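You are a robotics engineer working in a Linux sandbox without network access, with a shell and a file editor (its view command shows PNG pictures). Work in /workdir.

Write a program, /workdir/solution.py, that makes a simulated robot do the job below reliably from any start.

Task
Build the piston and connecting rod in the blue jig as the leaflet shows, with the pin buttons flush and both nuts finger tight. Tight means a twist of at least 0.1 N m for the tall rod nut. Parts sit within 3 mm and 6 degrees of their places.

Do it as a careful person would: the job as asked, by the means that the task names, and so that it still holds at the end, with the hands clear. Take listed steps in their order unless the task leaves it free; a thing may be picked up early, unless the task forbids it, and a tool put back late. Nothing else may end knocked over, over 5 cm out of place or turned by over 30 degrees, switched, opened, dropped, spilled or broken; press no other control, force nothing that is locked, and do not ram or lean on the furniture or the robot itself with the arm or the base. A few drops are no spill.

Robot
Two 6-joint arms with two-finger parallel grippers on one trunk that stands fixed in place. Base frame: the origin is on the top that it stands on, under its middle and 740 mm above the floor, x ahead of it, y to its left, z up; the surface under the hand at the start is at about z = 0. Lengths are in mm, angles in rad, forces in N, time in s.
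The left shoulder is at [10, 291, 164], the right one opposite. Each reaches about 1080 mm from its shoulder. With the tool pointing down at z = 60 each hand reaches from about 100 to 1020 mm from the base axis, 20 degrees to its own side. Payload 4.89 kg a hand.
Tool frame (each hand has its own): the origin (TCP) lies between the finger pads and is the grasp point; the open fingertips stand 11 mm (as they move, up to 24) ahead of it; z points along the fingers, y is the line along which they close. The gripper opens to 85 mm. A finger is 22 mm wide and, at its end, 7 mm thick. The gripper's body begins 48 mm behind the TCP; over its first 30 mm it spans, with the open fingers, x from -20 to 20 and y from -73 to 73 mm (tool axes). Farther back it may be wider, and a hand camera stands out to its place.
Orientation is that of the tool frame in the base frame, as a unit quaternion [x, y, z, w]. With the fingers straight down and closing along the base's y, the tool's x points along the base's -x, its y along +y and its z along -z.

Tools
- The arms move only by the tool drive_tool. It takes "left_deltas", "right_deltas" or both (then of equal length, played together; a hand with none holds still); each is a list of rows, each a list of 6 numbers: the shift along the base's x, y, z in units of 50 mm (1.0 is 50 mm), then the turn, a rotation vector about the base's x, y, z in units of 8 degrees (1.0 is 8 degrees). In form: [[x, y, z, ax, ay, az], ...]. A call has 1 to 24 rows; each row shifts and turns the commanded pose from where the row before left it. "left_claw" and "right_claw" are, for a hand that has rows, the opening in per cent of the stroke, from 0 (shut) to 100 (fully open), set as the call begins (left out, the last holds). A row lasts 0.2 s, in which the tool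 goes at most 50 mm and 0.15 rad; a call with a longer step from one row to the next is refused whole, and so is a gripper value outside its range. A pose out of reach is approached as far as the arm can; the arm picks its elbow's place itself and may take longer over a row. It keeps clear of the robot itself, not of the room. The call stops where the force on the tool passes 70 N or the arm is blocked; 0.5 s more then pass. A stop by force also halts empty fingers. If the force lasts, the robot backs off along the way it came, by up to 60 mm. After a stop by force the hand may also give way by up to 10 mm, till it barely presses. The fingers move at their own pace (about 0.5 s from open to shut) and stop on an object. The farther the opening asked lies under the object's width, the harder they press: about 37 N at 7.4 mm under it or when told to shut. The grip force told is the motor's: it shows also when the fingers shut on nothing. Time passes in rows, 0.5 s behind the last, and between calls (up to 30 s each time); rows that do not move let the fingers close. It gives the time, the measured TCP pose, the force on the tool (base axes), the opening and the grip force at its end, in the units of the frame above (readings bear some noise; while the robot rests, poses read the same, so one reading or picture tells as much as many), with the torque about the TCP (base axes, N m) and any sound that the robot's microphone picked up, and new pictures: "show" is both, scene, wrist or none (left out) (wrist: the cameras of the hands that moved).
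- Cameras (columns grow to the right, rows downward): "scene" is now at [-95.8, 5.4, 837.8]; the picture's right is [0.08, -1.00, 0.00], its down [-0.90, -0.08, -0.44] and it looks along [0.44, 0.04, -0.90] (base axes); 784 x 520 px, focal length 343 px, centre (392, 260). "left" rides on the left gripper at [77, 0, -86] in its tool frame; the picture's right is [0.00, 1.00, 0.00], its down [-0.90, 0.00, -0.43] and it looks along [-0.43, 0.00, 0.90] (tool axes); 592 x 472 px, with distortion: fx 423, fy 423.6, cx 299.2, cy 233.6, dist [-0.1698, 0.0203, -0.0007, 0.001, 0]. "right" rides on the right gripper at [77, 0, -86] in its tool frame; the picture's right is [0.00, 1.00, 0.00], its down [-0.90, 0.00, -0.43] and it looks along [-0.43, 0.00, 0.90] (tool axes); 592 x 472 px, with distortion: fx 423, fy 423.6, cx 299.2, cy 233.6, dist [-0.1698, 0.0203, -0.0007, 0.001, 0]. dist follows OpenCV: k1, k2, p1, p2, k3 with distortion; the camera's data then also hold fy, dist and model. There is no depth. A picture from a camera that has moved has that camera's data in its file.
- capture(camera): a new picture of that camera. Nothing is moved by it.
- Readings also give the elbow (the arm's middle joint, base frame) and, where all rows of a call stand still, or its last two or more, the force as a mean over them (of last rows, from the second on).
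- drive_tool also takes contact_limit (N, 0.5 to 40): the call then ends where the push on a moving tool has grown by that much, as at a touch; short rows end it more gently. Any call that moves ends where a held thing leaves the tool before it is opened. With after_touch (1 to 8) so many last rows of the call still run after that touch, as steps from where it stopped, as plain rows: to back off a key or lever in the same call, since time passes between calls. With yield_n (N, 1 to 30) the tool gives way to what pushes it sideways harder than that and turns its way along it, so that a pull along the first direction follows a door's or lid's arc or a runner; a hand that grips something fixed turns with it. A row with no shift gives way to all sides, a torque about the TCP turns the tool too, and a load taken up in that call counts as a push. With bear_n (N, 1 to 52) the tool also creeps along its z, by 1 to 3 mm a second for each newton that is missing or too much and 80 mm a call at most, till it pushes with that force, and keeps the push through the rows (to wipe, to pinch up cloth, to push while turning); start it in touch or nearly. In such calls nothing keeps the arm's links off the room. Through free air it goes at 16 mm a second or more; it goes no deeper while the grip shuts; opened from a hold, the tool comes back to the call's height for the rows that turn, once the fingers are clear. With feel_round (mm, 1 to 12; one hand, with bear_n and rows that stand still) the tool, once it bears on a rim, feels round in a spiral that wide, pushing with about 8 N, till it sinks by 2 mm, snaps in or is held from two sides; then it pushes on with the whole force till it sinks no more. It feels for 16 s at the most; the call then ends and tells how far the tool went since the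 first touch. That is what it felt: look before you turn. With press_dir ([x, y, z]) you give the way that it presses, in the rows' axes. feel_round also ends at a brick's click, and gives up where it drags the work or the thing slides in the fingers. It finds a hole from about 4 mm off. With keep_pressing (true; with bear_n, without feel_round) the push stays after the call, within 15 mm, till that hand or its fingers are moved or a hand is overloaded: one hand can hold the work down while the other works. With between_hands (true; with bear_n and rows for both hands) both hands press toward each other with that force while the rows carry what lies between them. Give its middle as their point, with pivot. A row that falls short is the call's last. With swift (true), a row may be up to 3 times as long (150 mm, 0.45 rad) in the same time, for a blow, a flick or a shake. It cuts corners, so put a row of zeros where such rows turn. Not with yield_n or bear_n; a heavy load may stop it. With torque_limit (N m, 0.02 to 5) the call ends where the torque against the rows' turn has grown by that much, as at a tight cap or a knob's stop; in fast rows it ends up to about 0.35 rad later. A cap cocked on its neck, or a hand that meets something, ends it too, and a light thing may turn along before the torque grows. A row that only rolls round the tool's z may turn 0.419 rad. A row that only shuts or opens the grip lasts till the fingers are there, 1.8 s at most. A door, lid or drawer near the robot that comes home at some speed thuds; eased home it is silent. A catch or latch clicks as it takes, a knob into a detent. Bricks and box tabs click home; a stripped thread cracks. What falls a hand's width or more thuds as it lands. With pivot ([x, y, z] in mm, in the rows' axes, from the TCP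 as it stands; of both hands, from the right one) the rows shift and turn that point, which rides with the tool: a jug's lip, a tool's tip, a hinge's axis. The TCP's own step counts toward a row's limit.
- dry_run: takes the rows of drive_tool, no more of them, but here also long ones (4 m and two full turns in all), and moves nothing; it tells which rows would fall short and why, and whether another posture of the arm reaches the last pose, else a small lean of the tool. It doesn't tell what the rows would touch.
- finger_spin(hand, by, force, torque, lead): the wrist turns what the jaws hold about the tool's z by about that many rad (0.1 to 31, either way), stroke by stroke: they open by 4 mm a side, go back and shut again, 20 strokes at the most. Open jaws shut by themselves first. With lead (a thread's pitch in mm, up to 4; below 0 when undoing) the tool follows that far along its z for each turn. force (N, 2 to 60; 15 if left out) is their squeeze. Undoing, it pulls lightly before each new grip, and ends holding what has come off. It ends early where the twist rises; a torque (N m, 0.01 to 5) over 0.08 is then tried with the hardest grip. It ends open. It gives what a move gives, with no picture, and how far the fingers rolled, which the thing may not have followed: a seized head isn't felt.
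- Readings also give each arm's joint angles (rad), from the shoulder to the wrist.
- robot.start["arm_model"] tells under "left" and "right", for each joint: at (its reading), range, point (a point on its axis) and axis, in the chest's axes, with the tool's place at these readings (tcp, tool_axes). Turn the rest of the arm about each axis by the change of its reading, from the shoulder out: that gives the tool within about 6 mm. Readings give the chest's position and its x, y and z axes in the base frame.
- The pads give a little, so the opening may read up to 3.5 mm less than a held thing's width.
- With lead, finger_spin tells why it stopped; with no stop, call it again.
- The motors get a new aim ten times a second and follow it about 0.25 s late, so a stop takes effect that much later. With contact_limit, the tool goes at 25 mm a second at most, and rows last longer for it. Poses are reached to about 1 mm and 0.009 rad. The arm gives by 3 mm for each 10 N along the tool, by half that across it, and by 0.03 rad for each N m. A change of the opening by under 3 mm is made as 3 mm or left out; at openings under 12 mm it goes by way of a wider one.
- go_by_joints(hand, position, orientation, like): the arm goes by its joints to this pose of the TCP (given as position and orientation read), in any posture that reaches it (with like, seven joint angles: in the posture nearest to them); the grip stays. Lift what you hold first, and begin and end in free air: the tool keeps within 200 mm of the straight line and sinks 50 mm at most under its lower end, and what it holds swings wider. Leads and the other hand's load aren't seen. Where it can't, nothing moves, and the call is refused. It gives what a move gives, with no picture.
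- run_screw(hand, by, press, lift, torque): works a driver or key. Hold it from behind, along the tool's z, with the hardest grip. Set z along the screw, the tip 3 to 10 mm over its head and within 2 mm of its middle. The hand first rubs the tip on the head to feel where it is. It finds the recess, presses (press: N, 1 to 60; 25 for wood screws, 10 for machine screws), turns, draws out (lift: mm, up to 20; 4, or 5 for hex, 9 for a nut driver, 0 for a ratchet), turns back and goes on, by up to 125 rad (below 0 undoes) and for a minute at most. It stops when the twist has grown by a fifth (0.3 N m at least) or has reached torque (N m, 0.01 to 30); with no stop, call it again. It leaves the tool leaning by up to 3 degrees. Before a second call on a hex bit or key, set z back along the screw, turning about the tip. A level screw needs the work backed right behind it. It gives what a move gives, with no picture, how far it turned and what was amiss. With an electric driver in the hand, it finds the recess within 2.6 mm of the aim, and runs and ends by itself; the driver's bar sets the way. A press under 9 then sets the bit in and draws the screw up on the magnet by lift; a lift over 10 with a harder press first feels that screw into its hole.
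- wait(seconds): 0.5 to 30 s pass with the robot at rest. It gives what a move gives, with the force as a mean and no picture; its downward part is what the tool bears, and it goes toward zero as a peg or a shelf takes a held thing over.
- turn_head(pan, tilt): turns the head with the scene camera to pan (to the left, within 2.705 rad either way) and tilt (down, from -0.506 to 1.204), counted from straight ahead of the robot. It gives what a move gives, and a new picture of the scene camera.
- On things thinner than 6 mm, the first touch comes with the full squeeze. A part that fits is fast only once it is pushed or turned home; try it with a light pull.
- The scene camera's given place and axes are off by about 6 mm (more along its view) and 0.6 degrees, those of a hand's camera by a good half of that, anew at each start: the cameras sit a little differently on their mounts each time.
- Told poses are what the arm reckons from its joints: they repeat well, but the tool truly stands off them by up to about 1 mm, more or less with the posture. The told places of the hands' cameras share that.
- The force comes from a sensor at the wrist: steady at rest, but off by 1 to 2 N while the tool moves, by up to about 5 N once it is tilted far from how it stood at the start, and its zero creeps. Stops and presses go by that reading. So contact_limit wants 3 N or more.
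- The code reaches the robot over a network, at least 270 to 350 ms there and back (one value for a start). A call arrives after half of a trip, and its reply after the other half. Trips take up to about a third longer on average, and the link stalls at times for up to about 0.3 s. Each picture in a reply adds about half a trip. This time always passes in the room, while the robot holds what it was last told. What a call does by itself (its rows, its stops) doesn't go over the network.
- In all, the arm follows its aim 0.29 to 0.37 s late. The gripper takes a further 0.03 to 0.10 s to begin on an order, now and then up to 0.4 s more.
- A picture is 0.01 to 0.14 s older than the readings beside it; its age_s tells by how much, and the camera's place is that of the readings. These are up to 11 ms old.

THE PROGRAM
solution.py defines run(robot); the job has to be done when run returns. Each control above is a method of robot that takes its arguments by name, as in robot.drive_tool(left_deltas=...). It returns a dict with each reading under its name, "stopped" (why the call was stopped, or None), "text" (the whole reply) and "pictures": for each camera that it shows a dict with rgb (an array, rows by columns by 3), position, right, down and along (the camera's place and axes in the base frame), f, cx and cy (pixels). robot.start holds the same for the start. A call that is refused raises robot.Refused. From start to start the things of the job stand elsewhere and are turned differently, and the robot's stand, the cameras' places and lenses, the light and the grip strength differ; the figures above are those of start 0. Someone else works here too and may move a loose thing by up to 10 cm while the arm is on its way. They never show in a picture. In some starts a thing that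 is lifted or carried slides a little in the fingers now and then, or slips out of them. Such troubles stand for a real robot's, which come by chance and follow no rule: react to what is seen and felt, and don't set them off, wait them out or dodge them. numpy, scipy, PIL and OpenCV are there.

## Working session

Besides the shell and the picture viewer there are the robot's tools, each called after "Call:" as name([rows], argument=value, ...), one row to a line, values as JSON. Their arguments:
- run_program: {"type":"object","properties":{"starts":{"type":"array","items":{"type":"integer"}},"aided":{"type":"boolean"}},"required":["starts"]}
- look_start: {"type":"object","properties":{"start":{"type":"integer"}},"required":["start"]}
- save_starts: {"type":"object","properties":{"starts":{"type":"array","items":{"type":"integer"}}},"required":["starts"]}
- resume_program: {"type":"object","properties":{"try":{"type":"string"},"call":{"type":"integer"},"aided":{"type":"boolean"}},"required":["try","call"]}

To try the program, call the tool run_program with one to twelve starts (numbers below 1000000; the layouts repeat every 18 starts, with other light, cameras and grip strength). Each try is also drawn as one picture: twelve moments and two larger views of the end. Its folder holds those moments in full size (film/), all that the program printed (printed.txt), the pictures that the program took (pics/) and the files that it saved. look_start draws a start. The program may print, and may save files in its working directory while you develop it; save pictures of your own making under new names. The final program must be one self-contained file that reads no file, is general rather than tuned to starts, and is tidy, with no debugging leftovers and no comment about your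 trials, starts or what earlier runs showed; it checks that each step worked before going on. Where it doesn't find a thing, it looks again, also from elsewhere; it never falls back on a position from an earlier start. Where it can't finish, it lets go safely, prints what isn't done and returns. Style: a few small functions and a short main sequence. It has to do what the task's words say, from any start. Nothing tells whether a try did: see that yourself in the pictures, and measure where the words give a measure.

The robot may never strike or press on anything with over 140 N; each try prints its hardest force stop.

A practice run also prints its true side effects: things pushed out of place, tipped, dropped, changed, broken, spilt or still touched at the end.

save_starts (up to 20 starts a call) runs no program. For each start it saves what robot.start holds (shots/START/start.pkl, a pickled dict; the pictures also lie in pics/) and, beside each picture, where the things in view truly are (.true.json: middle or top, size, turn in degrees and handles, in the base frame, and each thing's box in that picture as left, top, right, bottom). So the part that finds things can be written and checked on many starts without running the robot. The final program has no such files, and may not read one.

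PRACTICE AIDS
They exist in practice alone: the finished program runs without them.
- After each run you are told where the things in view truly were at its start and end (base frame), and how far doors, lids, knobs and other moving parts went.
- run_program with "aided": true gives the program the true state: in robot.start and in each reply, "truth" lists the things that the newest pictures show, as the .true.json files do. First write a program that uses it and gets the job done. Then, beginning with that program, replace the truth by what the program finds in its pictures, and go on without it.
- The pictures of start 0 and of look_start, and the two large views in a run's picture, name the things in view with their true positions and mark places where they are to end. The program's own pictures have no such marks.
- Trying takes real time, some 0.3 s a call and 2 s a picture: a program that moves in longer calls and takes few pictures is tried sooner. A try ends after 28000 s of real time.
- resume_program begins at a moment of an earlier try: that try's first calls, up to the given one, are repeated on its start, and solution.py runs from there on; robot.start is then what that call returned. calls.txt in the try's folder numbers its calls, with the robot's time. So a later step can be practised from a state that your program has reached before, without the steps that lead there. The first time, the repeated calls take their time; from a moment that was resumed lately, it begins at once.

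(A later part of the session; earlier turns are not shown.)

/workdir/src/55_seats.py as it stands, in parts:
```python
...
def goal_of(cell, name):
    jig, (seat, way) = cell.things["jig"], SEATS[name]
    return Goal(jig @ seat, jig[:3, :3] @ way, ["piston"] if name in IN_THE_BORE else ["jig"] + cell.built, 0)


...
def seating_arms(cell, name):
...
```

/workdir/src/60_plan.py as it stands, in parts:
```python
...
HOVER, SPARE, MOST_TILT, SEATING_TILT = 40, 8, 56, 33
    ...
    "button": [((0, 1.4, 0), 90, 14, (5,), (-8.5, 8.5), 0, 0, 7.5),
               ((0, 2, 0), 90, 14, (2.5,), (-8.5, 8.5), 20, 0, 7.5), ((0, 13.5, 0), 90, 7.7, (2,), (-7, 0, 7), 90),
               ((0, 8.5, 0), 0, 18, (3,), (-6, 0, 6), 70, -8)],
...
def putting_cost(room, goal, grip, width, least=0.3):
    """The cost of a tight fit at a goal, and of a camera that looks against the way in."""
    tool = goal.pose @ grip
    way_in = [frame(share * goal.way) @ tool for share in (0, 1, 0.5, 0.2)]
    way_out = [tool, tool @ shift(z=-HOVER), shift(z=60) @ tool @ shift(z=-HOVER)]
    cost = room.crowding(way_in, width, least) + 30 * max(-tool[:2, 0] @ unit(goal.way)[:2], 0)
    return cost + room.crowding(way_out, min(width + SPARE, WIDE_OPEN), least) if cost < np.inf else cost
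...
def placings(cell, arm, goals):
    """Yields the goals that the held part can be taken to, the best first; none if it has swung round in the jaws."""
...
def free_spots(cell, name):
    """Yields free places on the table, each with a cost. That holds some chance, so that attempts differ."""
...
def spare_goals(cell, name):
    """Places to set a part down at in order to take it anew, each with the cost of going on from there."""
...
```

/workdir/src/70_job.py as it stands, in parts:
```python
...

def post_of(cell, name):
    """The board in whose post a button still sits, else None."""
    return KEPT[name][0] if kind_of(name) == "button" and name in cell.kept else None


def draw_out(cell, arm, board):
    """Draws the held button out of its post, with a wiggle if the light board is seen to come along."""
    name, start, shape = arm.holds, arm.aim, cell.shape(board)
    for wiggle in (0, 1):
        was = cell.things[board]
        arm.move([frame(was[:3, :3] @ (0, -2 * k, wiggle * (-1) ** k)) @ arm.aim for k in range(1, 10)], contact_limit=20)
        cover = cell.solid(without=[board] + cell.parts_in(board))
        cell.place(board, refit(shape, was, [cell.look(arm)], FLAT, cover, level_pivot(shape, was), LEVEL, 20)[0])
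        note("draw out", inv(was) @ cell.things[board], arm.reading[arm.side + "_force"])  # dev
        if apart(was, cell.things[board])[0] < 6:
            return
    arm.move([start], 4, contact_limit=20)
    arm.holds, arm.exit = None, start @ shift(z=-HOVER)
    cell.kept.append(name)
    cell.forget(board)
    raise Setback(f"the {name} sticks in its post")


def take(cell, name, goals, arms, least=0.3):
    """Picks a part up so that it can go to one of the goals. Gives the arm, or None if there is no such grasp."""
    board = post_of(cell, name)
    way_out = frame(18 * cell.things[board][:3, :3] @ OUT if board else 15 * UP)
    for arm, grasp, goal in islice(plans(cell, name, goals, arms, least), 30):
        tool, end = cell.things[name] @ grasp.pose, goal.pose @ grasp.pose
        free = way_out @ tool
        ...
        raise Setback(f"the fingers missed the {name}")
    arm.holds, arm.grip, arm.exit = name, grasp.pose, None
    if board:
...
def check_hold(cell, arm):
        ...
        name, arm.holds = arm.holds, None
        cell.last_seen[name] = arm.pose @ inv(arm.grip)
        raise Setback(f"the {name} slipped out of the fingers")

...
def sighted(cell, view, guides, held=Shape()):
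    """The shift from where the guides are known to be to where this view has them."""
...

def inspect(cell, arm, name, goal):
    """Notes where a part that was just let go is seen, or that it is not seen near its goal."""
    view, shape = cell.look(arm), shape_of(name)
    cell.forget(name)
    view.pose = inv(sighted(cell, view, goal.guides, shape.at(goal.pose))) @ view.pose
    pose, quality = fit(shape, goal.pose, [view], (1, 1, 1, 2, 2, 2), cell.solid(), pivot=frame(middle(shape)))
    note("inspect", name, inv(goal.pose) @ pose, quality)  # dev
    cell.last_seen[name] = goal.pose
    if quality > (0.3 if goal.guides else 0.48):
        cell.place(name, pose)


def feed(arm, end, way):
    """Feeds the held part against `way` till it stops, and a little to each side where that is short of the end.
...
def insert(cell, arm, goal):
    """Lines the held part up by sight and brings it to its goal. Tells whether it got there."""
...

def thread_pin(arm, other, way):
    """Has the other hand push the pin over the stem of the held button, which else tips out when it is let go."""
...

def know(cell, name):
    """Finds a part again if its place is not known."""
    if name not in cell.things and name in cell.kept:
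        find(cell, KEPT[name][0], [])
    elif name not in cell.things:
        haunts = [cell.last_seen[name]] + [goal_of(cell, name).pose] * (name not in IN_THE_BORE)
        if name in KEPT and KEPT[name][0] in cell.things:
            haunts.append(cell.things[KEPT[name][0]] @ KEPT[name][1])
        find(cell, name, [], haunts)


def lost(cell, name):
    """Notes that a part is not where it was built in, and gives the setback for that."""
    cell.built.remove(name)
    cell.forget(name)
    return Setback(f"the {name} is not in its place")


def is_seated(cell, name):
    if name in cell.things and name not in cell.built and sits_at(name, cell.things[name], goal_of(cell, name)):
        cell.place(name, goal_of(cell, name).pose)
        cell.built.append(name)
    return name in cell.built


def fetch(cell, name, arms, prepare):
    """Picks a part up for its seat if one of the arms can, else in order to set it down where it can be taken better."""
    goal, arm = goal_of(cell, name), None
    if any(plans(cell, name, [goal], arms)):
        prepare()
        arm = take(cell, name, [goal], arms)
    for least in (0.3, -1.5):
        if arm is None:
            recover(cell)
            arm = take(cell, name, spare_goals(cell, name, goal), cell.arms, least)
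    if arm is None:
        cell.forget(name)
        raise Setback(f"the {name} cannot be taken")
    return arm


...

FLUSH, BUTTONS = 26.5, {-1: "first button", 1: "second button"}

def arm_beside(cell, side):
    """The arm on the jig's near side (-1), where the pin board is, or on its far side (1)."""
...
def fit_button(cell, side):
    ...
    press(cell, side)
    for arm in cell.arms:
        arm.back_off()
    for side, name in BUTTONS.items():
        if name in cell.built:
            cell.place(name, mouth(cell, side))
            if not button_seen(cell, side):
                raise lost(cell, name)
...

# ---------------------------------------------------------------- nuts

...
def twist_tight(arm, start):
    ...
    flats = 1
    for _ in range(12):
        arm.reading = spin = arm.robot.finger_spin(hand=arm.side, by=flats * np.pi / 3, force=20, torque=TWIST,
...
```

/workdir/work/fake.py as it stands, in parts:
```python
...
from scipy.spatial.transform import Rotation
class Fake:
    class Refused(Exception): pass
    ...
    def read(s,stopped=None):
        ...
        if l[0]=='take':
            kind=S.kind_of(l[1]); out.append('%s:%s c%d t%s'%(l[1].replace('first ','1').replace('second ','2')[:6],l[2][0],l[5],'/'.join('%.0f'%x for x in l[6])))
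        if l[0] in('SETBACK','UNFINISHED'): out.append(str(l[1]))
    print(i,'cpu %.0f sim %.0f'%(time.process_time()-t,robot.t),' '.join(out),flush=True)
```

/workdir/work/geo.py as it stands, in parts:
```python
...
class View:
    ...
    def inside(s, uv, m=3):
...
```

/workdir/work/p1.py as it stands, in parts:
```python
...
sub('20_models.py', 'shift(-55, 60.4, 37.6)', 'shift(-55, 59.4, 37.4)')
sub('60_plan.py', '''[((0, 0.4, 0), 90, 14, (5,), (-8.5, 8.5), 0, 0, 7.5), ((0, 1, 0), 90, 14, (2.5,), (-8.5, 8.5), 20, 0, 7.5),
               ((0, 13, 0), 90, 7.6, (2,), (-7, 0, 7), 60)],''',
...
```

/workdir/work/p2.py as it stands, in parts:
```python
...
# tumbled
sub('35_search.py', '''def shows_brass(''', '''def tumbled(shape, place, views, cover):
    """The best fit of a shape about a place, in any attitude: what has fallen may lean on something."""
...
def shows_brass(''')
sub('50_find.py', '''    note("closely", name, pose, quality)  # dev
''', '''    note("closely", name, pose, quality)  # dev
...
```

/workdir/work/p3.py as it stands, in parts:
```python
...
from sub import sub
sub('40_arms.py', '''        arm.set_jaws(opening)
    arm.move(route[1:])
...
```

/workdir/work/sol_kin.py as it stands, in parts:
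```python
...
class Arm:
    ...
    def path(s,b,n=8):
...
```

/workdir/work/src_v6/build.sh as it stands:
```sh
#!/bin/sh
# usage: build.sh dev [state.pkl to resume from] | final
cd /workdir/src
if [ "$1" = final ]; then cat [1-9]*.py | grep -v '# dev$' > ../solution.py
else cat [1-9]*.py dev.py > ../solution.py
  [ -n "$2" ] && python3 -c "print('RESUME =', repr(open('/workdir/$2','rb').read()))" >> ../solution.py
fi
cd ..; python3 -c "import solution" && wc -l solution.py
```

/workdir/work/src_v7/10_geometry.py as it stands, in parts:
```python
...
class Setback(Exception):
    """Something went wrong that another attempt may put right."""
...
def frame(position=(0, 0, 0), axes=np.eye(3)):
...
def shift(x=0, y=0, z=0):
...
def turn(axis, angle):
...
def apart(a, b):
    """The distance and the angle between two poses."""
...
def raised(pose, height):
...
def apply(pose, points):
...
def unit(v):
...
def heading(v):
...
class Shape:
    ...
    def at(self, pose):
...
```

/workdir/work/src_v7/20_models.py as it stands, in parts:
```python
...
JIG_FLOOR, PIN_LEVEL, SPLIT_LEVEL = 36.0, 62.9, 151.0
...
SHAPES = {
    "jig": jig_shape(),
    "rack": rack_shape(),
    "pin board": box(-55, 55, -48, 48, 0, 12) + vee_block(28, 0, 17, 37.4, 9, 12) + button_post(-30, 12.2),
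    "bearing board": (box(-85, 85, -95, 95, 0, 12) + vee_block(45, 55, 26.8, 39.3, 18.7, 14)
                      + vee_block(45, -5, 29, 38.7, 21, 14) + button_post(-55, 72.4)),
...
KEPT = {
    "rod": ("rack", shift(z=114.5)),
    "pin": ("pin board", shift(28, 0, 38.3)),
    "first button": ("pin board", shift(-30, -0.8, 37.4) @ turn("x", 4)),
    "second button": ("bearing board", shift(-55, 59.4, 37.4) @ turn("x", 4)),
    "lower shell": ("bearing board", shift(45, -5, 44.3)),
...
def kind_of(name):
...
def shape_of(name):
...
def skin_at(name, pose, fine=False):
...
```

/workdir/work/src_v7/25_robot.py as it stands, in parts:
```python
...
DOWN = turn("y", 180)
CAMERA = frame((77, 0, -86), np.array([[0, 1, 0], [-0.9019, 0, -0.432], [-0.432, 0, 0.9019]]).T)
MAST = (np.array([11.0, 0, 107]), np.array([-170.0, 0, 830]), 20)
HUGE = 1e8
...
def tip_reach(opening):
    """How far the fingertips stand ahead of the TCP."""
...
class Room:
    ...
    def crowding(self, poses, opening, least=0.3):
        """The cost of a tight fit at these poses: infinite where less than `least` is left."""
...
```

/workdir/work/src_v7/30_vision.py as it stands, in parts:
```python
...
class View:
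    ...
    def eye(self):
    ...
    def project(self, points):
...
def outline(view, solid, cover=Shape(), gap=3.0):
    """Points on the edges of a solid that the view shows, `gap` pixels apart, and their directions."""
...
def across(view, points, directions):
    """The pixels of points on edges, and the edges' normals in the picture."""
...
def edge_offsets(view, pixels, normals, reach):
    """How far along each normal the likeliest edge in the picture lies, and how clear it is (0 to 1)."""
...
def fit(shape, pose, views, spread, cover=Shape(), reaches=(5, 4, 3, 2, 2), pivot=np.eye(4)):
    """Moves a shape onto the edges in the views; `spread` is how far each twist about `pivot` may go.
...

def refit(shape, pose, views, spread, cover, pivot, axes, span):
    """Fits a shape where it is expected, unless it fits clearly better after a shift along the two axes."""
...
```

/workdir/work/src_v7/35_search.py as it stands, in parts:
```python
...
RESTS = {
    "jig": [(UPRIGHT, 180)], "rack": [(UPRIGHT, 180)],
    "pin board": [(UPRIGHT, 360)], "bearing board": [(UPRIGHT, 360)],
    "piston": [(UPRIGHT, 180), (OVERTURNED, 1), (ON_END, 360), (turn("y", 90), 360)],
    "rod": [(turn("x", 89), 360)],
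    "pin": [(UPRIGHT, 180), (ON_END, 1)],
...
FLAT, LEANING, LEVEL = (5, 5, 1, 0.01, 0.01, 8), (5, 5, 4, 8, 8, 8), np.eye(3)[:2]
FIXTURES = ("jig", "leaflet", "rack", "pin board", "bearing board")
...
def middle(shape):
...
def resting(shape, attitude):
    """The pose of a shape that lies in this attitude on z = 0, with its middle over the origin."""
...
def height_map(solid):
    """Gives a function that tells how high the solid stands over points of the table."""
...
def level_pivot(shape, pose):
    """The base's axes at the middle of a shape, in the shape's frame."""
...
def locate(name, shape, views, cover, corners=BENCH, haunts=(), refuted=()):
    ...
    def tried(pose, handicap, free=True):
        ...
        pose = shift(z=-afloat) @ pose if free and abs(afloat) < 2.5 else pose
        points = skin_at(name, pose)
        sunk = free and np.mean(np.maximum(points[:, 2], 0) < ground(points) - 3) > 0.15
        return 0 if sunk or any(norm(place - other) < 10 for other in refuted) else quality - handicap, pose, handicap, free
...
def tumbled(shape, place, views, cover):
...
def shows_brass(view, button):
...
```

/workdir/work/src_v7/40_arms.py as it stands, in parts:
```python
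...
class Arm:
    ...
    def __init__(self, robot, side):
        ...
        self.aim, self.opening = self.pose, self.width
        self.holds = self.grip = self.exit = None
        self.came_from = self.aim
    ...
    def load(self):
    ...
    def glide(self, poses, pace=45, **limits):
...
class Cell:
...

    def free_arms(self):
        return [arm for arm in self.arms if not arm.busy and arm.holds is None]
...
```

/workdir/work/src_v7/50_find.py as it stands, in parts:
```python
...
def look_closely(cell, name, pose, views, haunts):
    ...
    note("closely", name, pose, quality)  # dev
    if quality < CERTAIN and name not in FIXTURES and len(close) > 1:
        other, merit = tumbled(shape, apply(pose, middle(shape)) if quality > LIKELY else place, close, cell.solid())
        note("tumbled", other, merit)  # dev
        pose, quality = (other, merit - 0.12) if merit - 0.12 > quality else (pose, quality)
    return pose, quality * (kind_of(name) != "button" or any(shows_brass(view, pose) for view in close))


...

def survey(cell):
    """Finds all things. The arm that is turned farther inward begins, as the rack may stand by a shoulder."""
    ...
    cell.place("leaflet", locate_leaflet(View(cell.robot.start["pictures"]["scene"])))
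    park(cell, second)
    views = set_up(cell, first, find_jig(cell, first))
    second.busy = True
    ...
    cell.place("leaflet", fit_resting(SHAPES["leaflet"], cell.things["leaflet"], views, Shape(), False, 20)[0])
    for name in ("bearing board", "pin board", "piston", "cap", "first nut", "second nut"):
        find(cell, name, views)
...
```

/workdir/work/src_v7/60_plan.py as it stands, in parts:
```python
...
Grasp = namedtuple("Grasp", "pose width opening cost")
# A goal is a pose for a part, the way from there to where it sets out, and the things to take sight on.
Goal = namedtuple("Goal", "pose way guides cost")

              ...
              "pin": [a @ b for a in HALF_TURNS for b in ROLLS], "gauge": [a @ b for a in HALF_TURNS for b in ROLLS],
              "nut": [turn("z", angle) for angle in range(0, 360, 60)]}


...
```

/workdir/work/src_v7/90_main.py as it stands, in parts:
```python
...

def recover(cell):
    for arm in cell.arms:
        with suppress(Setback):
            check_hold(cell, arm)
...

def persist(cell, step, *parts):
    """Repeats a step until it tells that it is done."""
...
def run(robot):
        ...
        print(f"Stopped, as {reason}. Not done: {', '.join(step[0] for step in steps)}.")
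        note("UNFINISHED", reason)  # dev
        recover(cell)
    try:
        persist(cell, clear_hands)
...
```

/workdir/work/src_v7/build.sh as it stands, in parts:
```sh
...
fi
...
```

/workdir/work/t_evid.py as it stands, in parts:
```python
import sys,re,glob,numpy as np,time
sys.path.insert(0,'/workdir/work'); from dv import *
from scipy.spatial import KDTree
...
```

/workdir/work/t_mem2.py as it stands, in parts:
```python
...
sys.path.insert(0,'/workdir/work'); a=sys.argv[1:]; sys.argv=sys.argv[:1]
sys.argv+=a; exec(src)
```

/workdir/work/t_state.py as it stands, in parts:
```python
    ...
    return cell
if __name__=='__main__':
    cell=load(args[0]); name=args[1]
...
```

```bash
cd /workdir && cat > /tmp/edit2.py <<'E'
import sys; sys.path.insert(0,'/workdir/work')
from sub import sub
sub('60_plan.py','(2,), (-7, 0, 7), 90),','(2,), (-7, 0, 7), 60),')
sub('55_seats.py','''for angle in range(0, 360, 60)]}
UP, OUT''','''for angle in range(0, 360, 60)]}
UP, OUT''')
j=open('/workdir/src/70_job.py').read()
def between(a,b,new):
    global j
    i=j.index(a); k=j.index(b,i); j=j[:i]+new+j[k:]
between('def post_of(','def take(','''def post_of(cell, name):
    """The board in whose post a button still sits, else None."""
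    if kind_of(name) == "button":
        board, seat = KEPT[name]
        return board if apart(cell.last_seen[board] @ seat, cell.things[name])[0] < 10 else None


def draw_out(cell, arm, board):
    """Draws the held button out of its post, with a wiggle if the light board is seen to come along."""
    name, start, shape = arm.holds, arm.aim, cell.shape(board)
    for wiggle in (0, 4):
        was, stem = cell.last_seen[board], arm.aim @ inv(arm.grip) @ shift(y=11)
        about = frame(stem[:3, 3], was[:3, :3])
        arm.move([about @ shift(0, -1.5 * k, -0.5 * (not wiggle)) @ turn("z", wiggle * np.sin(k * np.pi / 3))
                  @ inv(about) @ arm.aim for k in range(13)], contact_limit=20)
        cover = cell.solid(without=[board] + cell.parts_in(board))
        cell.place(board, refit(shape, was, [cell.look(arm)], FLAT, cover, level_pivot(shape, was), LEVEL, 20)[0])
        drawn = -(inv(cell.things[board] @ KEPT[name][1]) @ arm.pose @ inv(arm.grip))[1, 3]
        note("draw out", drawn, inv(was) @ cell.things[board], arm.reading[arm.side + "_force"])  # dev
        if drawn > 15:
            return
    arm.move([start], 4, contact_limit=20)
    arm.holds, arm.exit = None, start @ shift(z=-HOVER)
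    cell.kept.append(name)
    cell.forget(board)
    raise Setback(f"the {name} sticks in its post")


''')
j=j.replace('way_out = frame(18 * cell.things[board][:3, :3] @ OUT if board else 15 * UP)','way_out = frame(18 * cell.last_seen[board][:3, :3] @ OUT if board else 15 * UP)')
j=j.replace('arm.holds, arm.grip, arm.exit = name, grasp.pose, None','arm.holds, arm.grip, arm.span, arm.exit = name, grasp.pose, arm.width, None')
j=j.replace('cell.last_seen[name] = arm.pose @ inv(arm.grip)\n','cell.last_seen[name] = shift(*arm.pose[:2, 3])\n')
between('def inspect(','def feed(','''def inspect(cell, arm, name, goal):
    """Notes where a part that was just let go is seen, provided that it is seen near its goal."""
    view, shape = cell.look(arm), shape_of(name)
    view.pose = inv(sighted(cell, view, goal.guides, shape.at(goal.pose))) @ view.pose
    pose, quality = fit(shape, goal.pose, [view], (1, 1, 1, 2, 2, 2), cell.solid(), pivot=frame(middle(shape)))
    note("inspect", name, inv(goal.pose) @ pose, quality, evidence(shape, pose, [view], cell.solid()))  # dev
    if quality > 0.3:
        cell.place(name, pose)


''')
between('def thread_pin(','def know(','''def approach(cell, arm, goals):
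    """Carries the held part to where it sets out for one of the goals. Gives that goal, or None."""
    for goal in islice(placings(cell, arm, goals), 10):
        end = goal.pose @ arm.grip
        if max(apart(arm.aim, frame(goal.way) @ end)) < 8 or travel(cell, arm, frame(goal.way) @ end, then=[end]):
            return goal


def let_go(cell, arm, place):
    name, arm.holds, arm.exit = arm.holds, None, arm.aim @ shift(z=-HOVER)
    cell.last_seen[name] = place
    arm.set_jaws(arm.width + SPARE)
    arm.back_off()


def put(cell, arm, goal):
    """Brings the held part from where it sets out to its goal and lets it go. Tells whether it did."""
    name = arm.holds
    if goal is None or not insert(cell, arm, goal):
        return False
    let_go(cell, arm, goal.pose)
    if goal.guides == ["piston"]:
        cell.place(name, frame(-6 * unit(goal.way)) @ goal.pose)
    elif goal.guides:
        inspect(cell, arm, name, goal)
    return True


def let_down(cell, arm):
    """Lowers the held part onto a free spot until it touches, however it hangs in the jaws, and lets it go."""
    size = norm(np.ptp(shape_of(arm.holds).triangles, axis=(0, 1)))
    for (spot, _), yaw in product(free_spots(cell, arm.holds), (0, 90, 270)):
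        low = spot @ shift(z=tip_reach(0) + 3) @ turn("z", yaw) @ DOWN
        if travel(cell, arm, shift(z=size + 10) @ low, then=[low]):
            arm.glide([low], 5, contact_limit=5)
            return let_go(cell, arm, spot)
    raise Setback(f"there is nowhere to put the {arm.holds}")


def set_aside(cell, arm, goals=None):
    """Sets the held part down where it can well be taken anew."""
    cell.other(arm).back_off()
    if not put(cell, arm, approach(cell, arm, goals or spare_goals(cell, arm.holds))):
        let_down(cell, arm)


def empty_hands(cell):
    recover(cell)
    for arm in cell.arms:
        if arm.holds is not None:
            set_aside(cell, arm)


''')
between('def know(','# ---------------------------------------------------------------- nuts','''def know(cell, name):
    """Finds a part again if its place is not known."""
    if name not in cell.things and name in cell.kept:
        find(cell, KEPT[name][0], [])
    elif name not in cell.things:
        haunts = [cell.last_seen[name]] + [goal_of(cell, name).pose] * (name not in IN_THE_BORE)
        if name in KEPT:
            haunts.append(cell.last_seen[KEPT[name][0]] @ KEPT[name][1])
        find(cell, name, [], haunts)


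def lost(cell, name):
    """Notes that a part is not where it was built in, and gives the setback for that."""
    cell.built.remove(name)
    cell.forget(name)
    return Setback(f"the {name} is not in its place")


def is_seated(cell, name):
    if name in cell.things and name not in cell.built and sits_at(name, cell.things[name], goal_of(cell, name)):
        cell.place(name, goal_of(cell, name).pose)
        cell.built.append(name)
    return name in cell.built


def rearrange(cell, name):
    """Moves a part that cannot be taken straight to its seat to where it can be taken better."""
    goals = spare_goals(cell, name)
    for least in (0.3, 0.3, -1.5):
        arm = take(cell, name, goals, cell.free_arms(), least)
        if arm is not None:
            return set_aside(cell, arm, goals)
        empty_hands(cell)
    cell.forget(KEPT[name][0] if name in cell.kept else name)
    raise Setback(f"the {name} cannot be taken")


def bring(cell, name):
    """Carries a part to where it sets out for its seat, and stays there. Gives the arm and the goal.

    Where that cannot be done, it makes it easier for the next attempt and raises a setback."""
    arms, goals = seating_arms(cell, name), [goal_of(cell, name)]
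    arm = cell.holder(name) or take(cell, name, goals, arms)
    goal = approach(cell, arm, goals) if arm in arms else None
    if goal is not None:
        arm.busy = True
        return arm, goal
    if arm is None:
        rearrange(cell, name)
    else:
        set_aside(cell, arm)
    raise Setback(f"the {name} could not be brought to its seat")


def seat(cell, arm, goal):
    """Puts the held part into its seat, or else aside. Tells whether it is seated."""
    name = arm.holds
    if not put(cell, arm, goal):
        set_aside(cell, arm)
    return is_seated(cell, name)


def install(cell, name):
    know(cell, name)
    return is_seated(cell, name) or seat(cell, *bring(cell, name))


# ---------------------------------------------------------------- pin and buttons

# Ways to push at the bore: the jaws' opening, how far the hand is set off sideways and how far it reaches in.
TO_THE_RIM, INTO_THE_BORE = (6, (0,), 0), (22, (-14.7, 14.7), 5.5)
FLUSH, OVERSHOOT = 26.5, 1.3


def mouth(cell, side):
    """The pose of a button that sits flush on this side."""
    return cell.things["jig"] @ turn("z", 90 + 90 * side) @ shift(0, -FLUSH, PIN_LEVEL)


def pushing_poses(opening, offsets, sink):
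    """Yields a cost and the tool's pose at the bore's mouth, with the corners of the tips about `sink` inside."""
    for tilt, lean, flip, offset in product((15, 22, 30, 45), (0, -25, 25), (0, 180), offsets):
        corner = turn("y", lean) @ turn("x", 2 * tilt) @ shift(z=-sink) @ turn("x", -tilt) @ shift(offset, 0, -1)
        tool = corner @ turn("z", 90) @ DOWN @ shift(11, 0, -tip_reach(opening)) @ turn("z", flip)
        yield abs(tilt - 30) + abs(lean) + flip / 4, tool


def press(cell, side, manner):
    """Pushes at what is in the bore on one side, with both fingertips or with the corner of one. The hand stays."""
    def tool(style, gap):
        return mouth(cell, side) @ shift(y=-gap) @ style

    def tightness(style):
        return 4 * room.crowding([tool(style, gap) for gap in (34, 15, -2)], manner[0], 1)

    arm = arm_beside(cell, side)
    room = cell.room(arm, without=IN_THE_BORE + ("piston",))
    for _, style in cheapest(pushing_poses(*manner), tightness):
        if travel(cell, arm, tool(style, 34), manner[0], [tool(style, 0)]):
            break
    else:
        raise Setback(f"the {arm.side} hand cannot reach the bore")
    arm.exit, arm.busy = tool(style, 34), True
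    arm.settle(arm.exit)
    for force in (7, 12, 18):
        arm.glide([tool(style, -3)], 2, contact_limit=force)
        proud = (inv(mouth(cell, side)) @ (tool(style, 0) - arm.pose))[1, 3]
        note("press", side, manner[2], style, proud, arm.reading[arm.side + "_force"], arm.reading["stopped"] is not None, bore(arm.reading))  # dev
        if proud < force / 3.5 + 3 * (manner is TO_THE_RIM and cell.other(arm).busy):
            return arm
    raise Setback("something stands out of the bore")


def fit_pin(cell):
    if not install(cell, "pin"):
        return False
    press(cell, -1, INTO_THE_BORE).back_off()
    cell.place("pin", cell.things["jig"] @ shift(z=PIN_LEVEL))
    return True


def check_button(cell, side, face):
    """Raises a setback unless the hand on this side sees brass, from where it is or else from beside the jig."""
    arm = arm_beside(cell, side)
    arm.set_jaws(40)
    cell.place(BUTTONS[side], face)
    if not (shows_brass(cell.look(arm), face) or any(
            shows_brass(view, face) for view in look_at(cell, face[:3, 3], 200, heading(face[:, 1]), 35))):
        raise lost(cell, BUTTONS[side])


def push_pin_over(cell, side):
    """Has the hand on this side push the pin up to the bore's other mouth, and stay against it.

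    It pushes at its button if that is in, and else with that button's stem, held beside the pin's hole."""
    if BUTTONS[side] in cell.built:
        return press(cell, side, INTO_THE_BORE)
    know(cell, BUTTONS[side])
    arm, goal = bring(cell, BUTTONS[side])
    if not insert(cell, arm, goal._replace(pose=frame(3 * cell.things["jig"][:3, 0]) @ goal.pose)):
        set_aside(cell, arm)
        raise Setback("the pin cannot be pushed over")
    return arm


def fit_button(cell, side):
    """A button tips out when it is let go unless its stem is well inside the pin, so the pin is pushed to meet it."""
    know(cell, BUTTONS[side])
    arm, goal = bring(cell, BUTTONS[side])
    helper = push_pin_over(cell, -side)
    if not seat(cell, arm, goal):
        return False
    helper.back_off()
    check_button(cell, side, goal.pose)
    return True


def fit_buttons(cell):
    """Fits the buttons that are missing and presses both flush.

    The first hand sinks its button a little too far, which the second makes good once the first has left."""
    if not all(name in cell.built or fit_button(cell, side) for side, name in BUTTONS.items()):
        return False
    first, second = (press(cell, side, TO_THE_RIM) for side in BUTTONS)
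    first.back_off()
    second.glide([frame(OVERSHOOT * mouth(cell, 1)[:3, 1]) @ second.pose], contact_limit=7)
    note("centred", bore(second.reading))  # dev
    second.back_off()
    for side in BUTTONS:
        check_button(cell, side, mouth(cell, side))
    return True


''')
j=j.replace('''    if name not in cell.things and name in cell.kept:
        find(cell, KEPT[name][0], [])
    elif name not in cell.things:
''','''    if name in cell.things or cell.holder(name):
        return
    if name in cell.kept:
        find(cell, KEPT[name][0], [])
    else:
''')
m=open('/workdir/src/90_main.py').read()
rec=m[m.index('def recover('):m.index('def persist(')]
m=m.replace(rec,'')
j=j.replace('def empty_hands(',rec.replace('def recover(cell):\n','def recover(cell):\n    """Notes what has slipped, loosens empty jaws and takes the hands out of tight places."""\n')+'def empty_hands(')
m=m.replace('''    for arm in cell.arms:
        if arm.holds is not None:
            set_aside(cell, arm)
''','''    empty_hands(cell)
''').replace('range(12)','range(16)').replace('''        note("UNFINISHED", reason)  # dev
        recover(cell)
''','''        note("UNFINISHED", reason)  # dev
''')
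open('/workdir/src/90_main.py','w').write(m)
open('/workdir/src/70_job.py','w').write(j)
sub('40_arms.py','self.holds = self.grip = self.exit = None','self.holds = self.grip = self.span = self.exit = None')
sub('40_arms.py','''    def free_arms(self):''','''    def holder(self, name):
        return next((arm for arm in self.arms if arm.holds == name), None)

    def free_arms(self):''')
# ---- evidence
sub('30_vision.py','''def refit(''','''def evidence(shape, pose, views, cover):
    """The share of a shape's edges that the views bear out, leaving aside those where the cover has edges too."""
    borne = []
    for view in views:
        pixels, normals = across(view, *outline(view, shape.at(pose), cover, 2))
        own = KDTree(view.project(outline(view, cover)[0])).query(pixels)[0] > 2.5
        if own.any():
            offsets, clarity = edge_offsets(view, pixels[own], normals[own], 2)
            borne += list(clarity * (abs(offsets) < 1))
    return sum(borne) / (len(borne) + 15)


def refit(''')
sub('35_search.py','''        points = skin_at(name, pose)
''','''        quality = quality if free else min(quality, evidence(shape, pose, near, cover) + 0.05)
        points = skin_at(name, pose)
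''')
sub('50_find.py','''    if quality < CERTAIN and name not in FIXTURES and len(close) > 1:
        other, merit = tumbled(shape, apply(pose, middle(shape)) if quality > LIKELY else place, close, cell.solid())
        note("tumbled", other, merit)  # dev
        pose, quality = (other, merit - 0.12) if merit - 0.12 > quality else (pose, quality)
    return pose, quality * (kind_of(name) != "button" or any(shows_brass(view, pose) for view in close))
''','''    if name in FIXTURES:
        return pose, quality
    doubt = 0
    if quality < CERTAIN and len(close) > 1:
        other, merit = tumbled(shape, apply(pose, middle(shape)) if quality > LIKELY else place, close, cell.solid())
        note("tumbled", other, merit)  # dev
        pose, doubt = (other, 0.08) if merit > quality + 0.12 else (pose, 0)
    right_colour = kind_of(name) != "button" or any(shows_brass(view, pose) for view in close)
    note("evidence", evidence(shape, pose, close, cell.solid()), right_colour)  # dev
    return pose, right_colour * evidence(shape, pose, close, cell.solid()) - doubt
''')
sub('50_find.py','''    park(cell, second)
''','''    for arm in cell.arms:
        beyond = arm.aim[0, 3] - abs(cell.things["leaflet"][0, 3]) + 30
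        if cell.things["leaflet"][0, 3] > 0 and beyond > 0:
            arm.move([raised(arm.aim, 350), shift(-beyond) @ raised(arm.aim, 350)])
    park(cell, second)
''')
E
python3 /tmp/edit2.py && src/build.sh dev && grep -n "leaflet" runs/027_start*/log.txt | head -3; python3 - <<'E'
import pickle
for i in range(18):
    t=pickle.load(open(f'/workdir/work/things{i}.pkl','rb')); print(i,t['leaflet'][:2,3].round(),t['jig'][:2,3].round(),end='; ')
E
```

```text
2121 solution.py
0 [642.  19.] [272. -21.]; 1 [-190.   14.] [176. -29.]; 2 [-179.   28.] [178.  69.]; 3 [ 649. -186.] [273. -71.]; 4 [571.  25.] [272. -69.]; 5 [499. -56.] [173. -20.]; 6 [575.  53.] [272. -19.]; 7 [622.  23.] [271. -19.]; 8 [587.  89.] [221.  30.]; 9 [616.  70.] [223. -21.]; 10 [575.  97.] [272. -19.]; 11 [605. -88.] [222. -69.]; 12 [551. -60.] [223. -69.]; 13 [607.  34.] [272.  81.]; 14 [628.  38.] [271.  29.]; 15 [589.  47.] [275. -22.]; 16 [651. -37.] [270. -20.]; 17 [644.  10.] [273. -20.]; 
```

```bash
cd /workdir && python3 - <<'E'
import sys; sys.path.insert(0,'/workdir/work')
from sub import sub
sub('50_find.py','''    for arm in cell.arms:
        beyond = arm.aim[0, 3] - abs(cell.things["leaflet"][0, 3]) + 30
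        if cell.things["leaflet"][0, 3] > 0 and beyond > 0:
            arm.move([raised(arm.aim, 350), shift(-beyond) @ raised(arm.aim, 350)])
    park(cell, second)
''','''    leave_wall(cell)
    park(cell, second)
''')
sub('50_find.py','''def survey(cell):''','''def leave_wall(cell):
    """Draws back a hand that stands beyond the leaflet, where the wall is."""
    limit = cell.things["leaflet"][0, 3] - 30
    for arm in cell.arms:
        high = raised(arm.aim, 350)
        if 0 < limit < high[0, 3]:
            arm.move([high, shift(limit - high[0, 3]) @ high])


def survey(cell):''')
E
src/build.sh dev; cat > work/mc.py <<'E'
"""kinematic test: mc.py whole layouts..  |  mc.py part[,part] seeds.. (part dropped at random)"""
import sys,pickle,time,os,numpy as np
sys.path.insert(0,'/workdir'); import solution as S
from numpy.linalg import inv,norm
from scipy.spatial.transform import Rotation
from scipy.spatial import KDTree
src=open('/workdir/work/fake.py').read(); exec(src[src.index('class Fake'):src.index('LOG=[]')])
LOG=[]
S.note=lambda *a: LOG.append(a); S.watch=S.checkpoint=S.dropped=lambda *a:None
S.draw_out=lambda cell,arm,board: arm.move([S.frame(18*cell.things[board][:3,:3]@S.OUT)@arm.aim])
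class V: tool=np.eye(4)
S.Cell.look=lambda s,arm: V
def confirm(cell,name,view): cell.robot.next_width=S._w
S.confirm=confirm
old=S.plans
def plans(*a):
    for p in old(*a): S._w=p[1].width; yield p
S.plans=plans
S.grip_seen=lambda cell,arm,view: arm.grip
S.sighted=lambda *a: np.eye(4)
S.inspect=lambda cell,arm,name,goal: cell.place(name,goal.pose)
S.shows_brass=lambda *a: True
h=[0]
def nut_height(*a): h[0]+=1; return 7.5*(h[0]%2)
S.nut_height=nut_height
def settled(name,pose):
    k=S.kind_of(name); shape=S.SHAPES[k]
    if pose[2,3]>100: return pose
    up=max((S.apply(same,att[2,:3]) for att,_ in S.RESTS[k] for same in S.SYMMETRIES[k]),key=lambda u:u@pose[2,:3])
    r=Rotation.align_vectors([(0,0,1)],[pose[:3,:3]@up])[0].as_matrix()
    c=S.apply(pose,S.middle(shape))
    return S.shift(*c[:2])@S.resting(shape,S.frame((0,0,0),r@pose[:3,:3]))
def find(cell,name,*a):
    if name in S.FIXTURES: cell.place(name,cell.last_seen[name])
    else: cell.place(name,settled(name,cell.last_seen[name]))
S.find=find
ld=S.let_down
def let_down(cell,arm): LOG.append(('SETBACK','LET DOWN')); return ld(cell,arm)
S.let_down=let_down
def things_of(i):
    things=pickle.load(open(f'/workdir/work/things{i}.pkl','rb'))
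    if (inv(things['jig'])@things['pin board'])[1,3]>0: things['jig']=things['jig']@S.turn('z',180)
    return things
def report(only=None):
    out=[]
    for l in LOG:
        if l[0]=='take' and (only is None or l[1] in only):
            out.append('%s:%s c%d t%s'%(l[1].replace('first ','1').replace('second ','2')[:4],l[2][0],l[5],'/'.join('%.0f'%x for x in l[6])))
        if l[0] in('SETBACK','UNFINISHED') and 'brought' not in str(l[1]): out.append('!'+str(l[1])[-22:])
    return ' '.join(out[:14])
def dropped_cell(name,seed):
    rng=np.random.default_rng(seed+1000*list(S.SEATS).index(name)); i=seed%18
    cell=S.Cell(Fake())
    for n,p in things_of(i).items(): cell.place(n,p)
    home=cell.things[name][:2,3]
    for n in S.SEATS:
        if n==name: break
        cell.forget(n); cell.place(n,S.goal_of(cell,n).pose@S.shift(y={'pin':21,'button':6}.get(S.kind_of(n),0))); cell.built.append(n)
    cell.forget(name); k=S.kind_of(name); shape=S.SHAPES[k]
    tree=KDTree(np.concatenate([S.skin_at(*t,True)[:,:3] for t in list(cell.things.items())+[('stand',np.eye(4))]])); ground=S.height_map(cell.solid()+S.FEET)
    while True:
        u=rng.uniform(); xy=u*home+(1-u)*cell.things['jig'][:2,3]+rng.normal(size=2)*50
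        a=rng.integers(len(S.RESTS[k])); pose=S.shift(*xy)@S.turn('z',rng.uniform(0,360))@S.resting(shape,S.RESTS[k][a][0])
        g=float(ground(np.r_[xy,0]))
        if g>13: continue
        pose=S.shift(z=g)@pose; pts=S.skin_at(name,pose,True)[:,:3]
        if (pts[:,2]>=ground(pts)-0.5).all() and tree.query(pts[pts[:,2]>g+3])[0].min()>1: break
    cell.place(name,pose); return cell,i,xy,a,g
if __name__=='__main__':
  if sys.argv[1]=='whole':
    for i in map(int,sys.argv[2:]):
        robot=Fake(); things=things_of(i); LOG.clear()
        def survey(cell):
            for n,p in things.items(): cell.place(n,p)
            return True
        S.survey=survey; t=time.process_time(); S.run(robot)
        print(i,'cpu %.0f sim %.0f'%(time.process_time()-t,robot.t),report(['rod','first button','second button','cap','first nut','second nut']),flush=True)
  else:
    for seed in map(int,sys.argv[2:]):
      for name in sys.argv[1].replace('_',' ').split(','):
        cell,i,xy,a,g=dropped_cell(name,seed); LOG.clear(); t=time.process_time(); ok=False
        for _ in range(6):
            try:
                if S.install(cell,name): ok=True; break
            except S.Setback as e: LOG.append(('SETBACK',e)); S.recover(cell)
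        print('OK  ' if ok else 'FAIL',name,seed,xy.round(),'rest',a,'z%d'%g,'cpu %.0f'%(time.process_time()-t),report(),flush=True)
E
export OMP_NUM_THREADS=1 OPENBLAS_NUM_THREADS=1; (timeout 500 python3 work/mc.py whole 1 5 12 > /tmp/f1.txt 2>&1 &) ; timeout 500 python3 work/mc.py whole 6 15 14 0 > /tmp/f2.txt 2>&1; cat /tmp/f1.txt /tmp/f2.txt
```

```text
2127 solution.py
Stopped, as the first button has slid too far in the fingers. Not done: pin buttons, lower shell, gauge, upper shell, cap, first nut, pressing the shaken buttons back, second nut, pressing the buttons flush.
1 cpu 43 sim 335 rod:r c0 t0/0 1but:l c8 t34/2 1but:r c8 t8/8 2but:l c8 t12/7 !too far in the fingers !too far in the fingers !too far in the fingers !too far in the fingers !too far in the fingers !too far in the fingers !too far in the fingers !too far in the fingers !too far in the fingers !too far in the fingers
Stopped, as the first button has slid too far in the fingers. Not done: pin buttons, lower shell, gauge, upper shell, cap, first nut, pressing the shaken buttons back, second nut, pressing the buttons flush.
5 cpu 28 sim 312 rod:r c0 t0/0 1but:l c8 t32/8 2but:r c8 t32/7 !too far in the fingers !too far in the fingers !too far in the fingers !too far in the fingers !too far in the fingers !too far in the fingers !too far in the fingers !too far in the fingers !too far in the fingers !too far in the fingers !too far in the fingers
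Stopped, as the first button has slid too far in the fingers. Not done: pin buttons, lower shell, gauge, upper shell, cap, first nut, pressing the shaken buttons back, second nut, pressing the buttons flush.
12 cpu 26 sim 292 rod:l c0 t0/0 1but:l c8 t32/8 2but:r c8 t32/7 !too far in the fingers !too far in the fingers !too far in the fingers !too far in the fingers !too far in the fingers !too far in the fingers !too far in the fingers !too far in the fingers !too far in the fingers !too far in the fingers !too far in the fingers
Stopped, as the first button has slid too far in the fingers. Not done: pin buttons, lower shell, gauge, upper shell, cap, first nut, pressing the shaken buttons back, second nut, pressing the buttons flush.
6 cpu 47 sim 321 rod:r c0 t0/0 1but:l c8 t30/24 1but:l c8 t9/8 2but:r c8 t12/7 !too far in the fingers !too far in the fingers !too far in the fingers !too far in the fingers !too far in the fingers !too far in the fingers !too far in the fingers !too far in the fingers !too far in the fingers !too far in the fingers
Stopped, as the first button has slid too far in the fingers. Not done: pin buttons, lower shell, gauge, upper shell, cap, first nut, pressing the shaken buttons back, second nut, pressing the buttons flush.
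15 cpu 28 sim 291 rod:l c0 t0/0 1but:l c8 t32/7 2but:r c8 t32/8 !too far in the fingers !too far in the fingers !too far in the fingers !too far in the fingers !too far in the fingers !too far in the fingers !too far in the fingers !too far in the fingers !too far in the fingers !too far in the fingers !too far in the fingers
Stopped, as the first button has slid too far in the fingers. Not done: pin buttons, lower shell, gauge, upper shell, cap, first nut, pressing the shaken buttons back, second nut, pressing the buttons flush.
14 cpu 24 sim 294 rod:l c0 t0/0 1but:l c8 t12/7 2but:r c8 t32/8 !too far in the fingers !too far in the fingers !too far in the fingers !too far in the fingers !too far in the fingers !too far in the fingers !too far in the fingers !too far in the fingers !too far in the fingers !too far in the fingers !too far in the fingers
Stopped, as the first button has slid too far in the fingers. Not done: pin buttons, lower shell, gauge, upper shell, cap, first nut, pressing the shaken buttons back, second nut, pressing the buttons flush.
0 cpu 25 sim 294 rod:l c0 t0/0 1but:l c8 t32/8 2but:r c8 t12/7 !too far in the fingers !too far in the fingers !too far in the fingers !too far in the fingers !too far in the fingers !too far in the fingers !too far in the fingers !too far in the fingers !too far in the fingers !too far in the fingers !too far in the fingers
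```

```bash
cd /workdir && python3 - <<'E'
import sys; sys.path.insert(0,'/workdir/work')
from sub import sub
sub('55_seats.py','''# A goal is a pose for a part, the way from there to where it sets out, and the things to take sight on.
Goal = namedtuple("Goal", "pose way guides cost")''','''# A goal is a pose for a part, the way from there to where it sets out, the things to take sight on, a cost,
# and how far the hand may stand out beyond it (at the buttons, the other hand needs the other half of the jig).
Goal = namedtuple("Goal", "pose way guides cost overhang", defaults=[np.inf])''')
sub('55_seats.py','''    return Goal(jig @ seat, jig[:3, :3] @ way, ["piston"] if name in IN_THE_BORE else ["jig"] + cell.built, 0)''',
'''    guides = ["piston"] if name in IN_THE_BORE else ["jig"] + cell.built
    return Goal(jig @ seat, jig[:3, :3] @ way, guides, 0, 20 if kind_of(name) == "button" else np.inf)''')
sub('60_plan.py','''    tool = goal.pose @ grip
''','''    tool = goal.pose @ grip
    if max((goal.pose[:3, 3] - apply(tool, CAMERA_ENDS)) @ unit(goal.way)) > goal.overhang:
        return np.inf
''')
sub('25_robot.py','MAST = (','CAMERA_ENDS = [(-55, 0, -84), (101, 0, -84)]\nMAST = (')
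E
src/build.sh dev; export OMP_NUM_THREADS=1 OPENBLAS_NUM_THREADS=1; (timeout 560 python3 work/mc.py whole 1 5 12 2 3 4 7 > /tmp/f1.txt 2>&1 &) ; timeout 560 python3 work/mc.py whole 6 15 14 0 8 9 10 > /tmp/f2.txt 2>&1; cat /tmp/f1.txt /tmp/f2.txt
```

```text
2132 solution.py
Stopped, as the second button could not be brought to its seat. Not done: pin buttons, lower shell, gauge, upper shell, cap, first nut, pressing the shaken buttons back, second nut, pressing the buttons flush.
1 cpu 279 sim 758 rod:r c0 t0/0 1but:l c8 t34/2 1but:r c28 t6/23 2but:l c8 t12/9 2but:l c28 t6/6 2but:l c28 t6/6 2but:l c28 t6/6 2but:l c28 t6/6 2but:l c28 t6/6 2but:l c28 t6/6 2but:l c28 t6/6 2but:l c28 t6/6 2but:l c28 t6/6 2but:l c28 t6/6
Stopped, as the second button could not be brought to its seat. Not done: pin buttons, lower shell, gauge, upper shell, cap, first nut, pressing the shaken buttons back, second nut, pressing the buttons flush.
5 cpu 265 sim 776 rod:r c0 t0/0 1but:l c8 t32/9 1but:l c28 t6/23 2but:r c8 t32/8 2but:r c28 t6/6 2but:r c28 t6/6 2but:r c28 t6/6 2but:r c28 t6/6 2but:r c28 t37/37 2but:r c28 t6/6 2but:r c28 t8/8 2but:r c28 t6/6 2but:r c28 t37/37 2but:r c28 t6/6
Stopped, as the second button could not be brought to its seat. Not done: pin buttons, lower shell, gauge, upper shell, cap, first nut, pressing the shaken buttons back, second nut, pressing the buttons flush.
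6 cpu 307 sim 814 rod:r c0 t0/0 1but:l c8 t30/24 1but:l c28 t6/23 2but:r c8 t12/9 2but:l c28 t6/6 1but:l c28 t6/23 2but:l c28 t6/6 1but:l c28 t6/23 2but:l c28 t6/6 1but:l c28 t6/23 2but:r c28 t24/24 2but:l c28 t6/6 1but:l c28 t6/23 2but:r c28 t6/6
```

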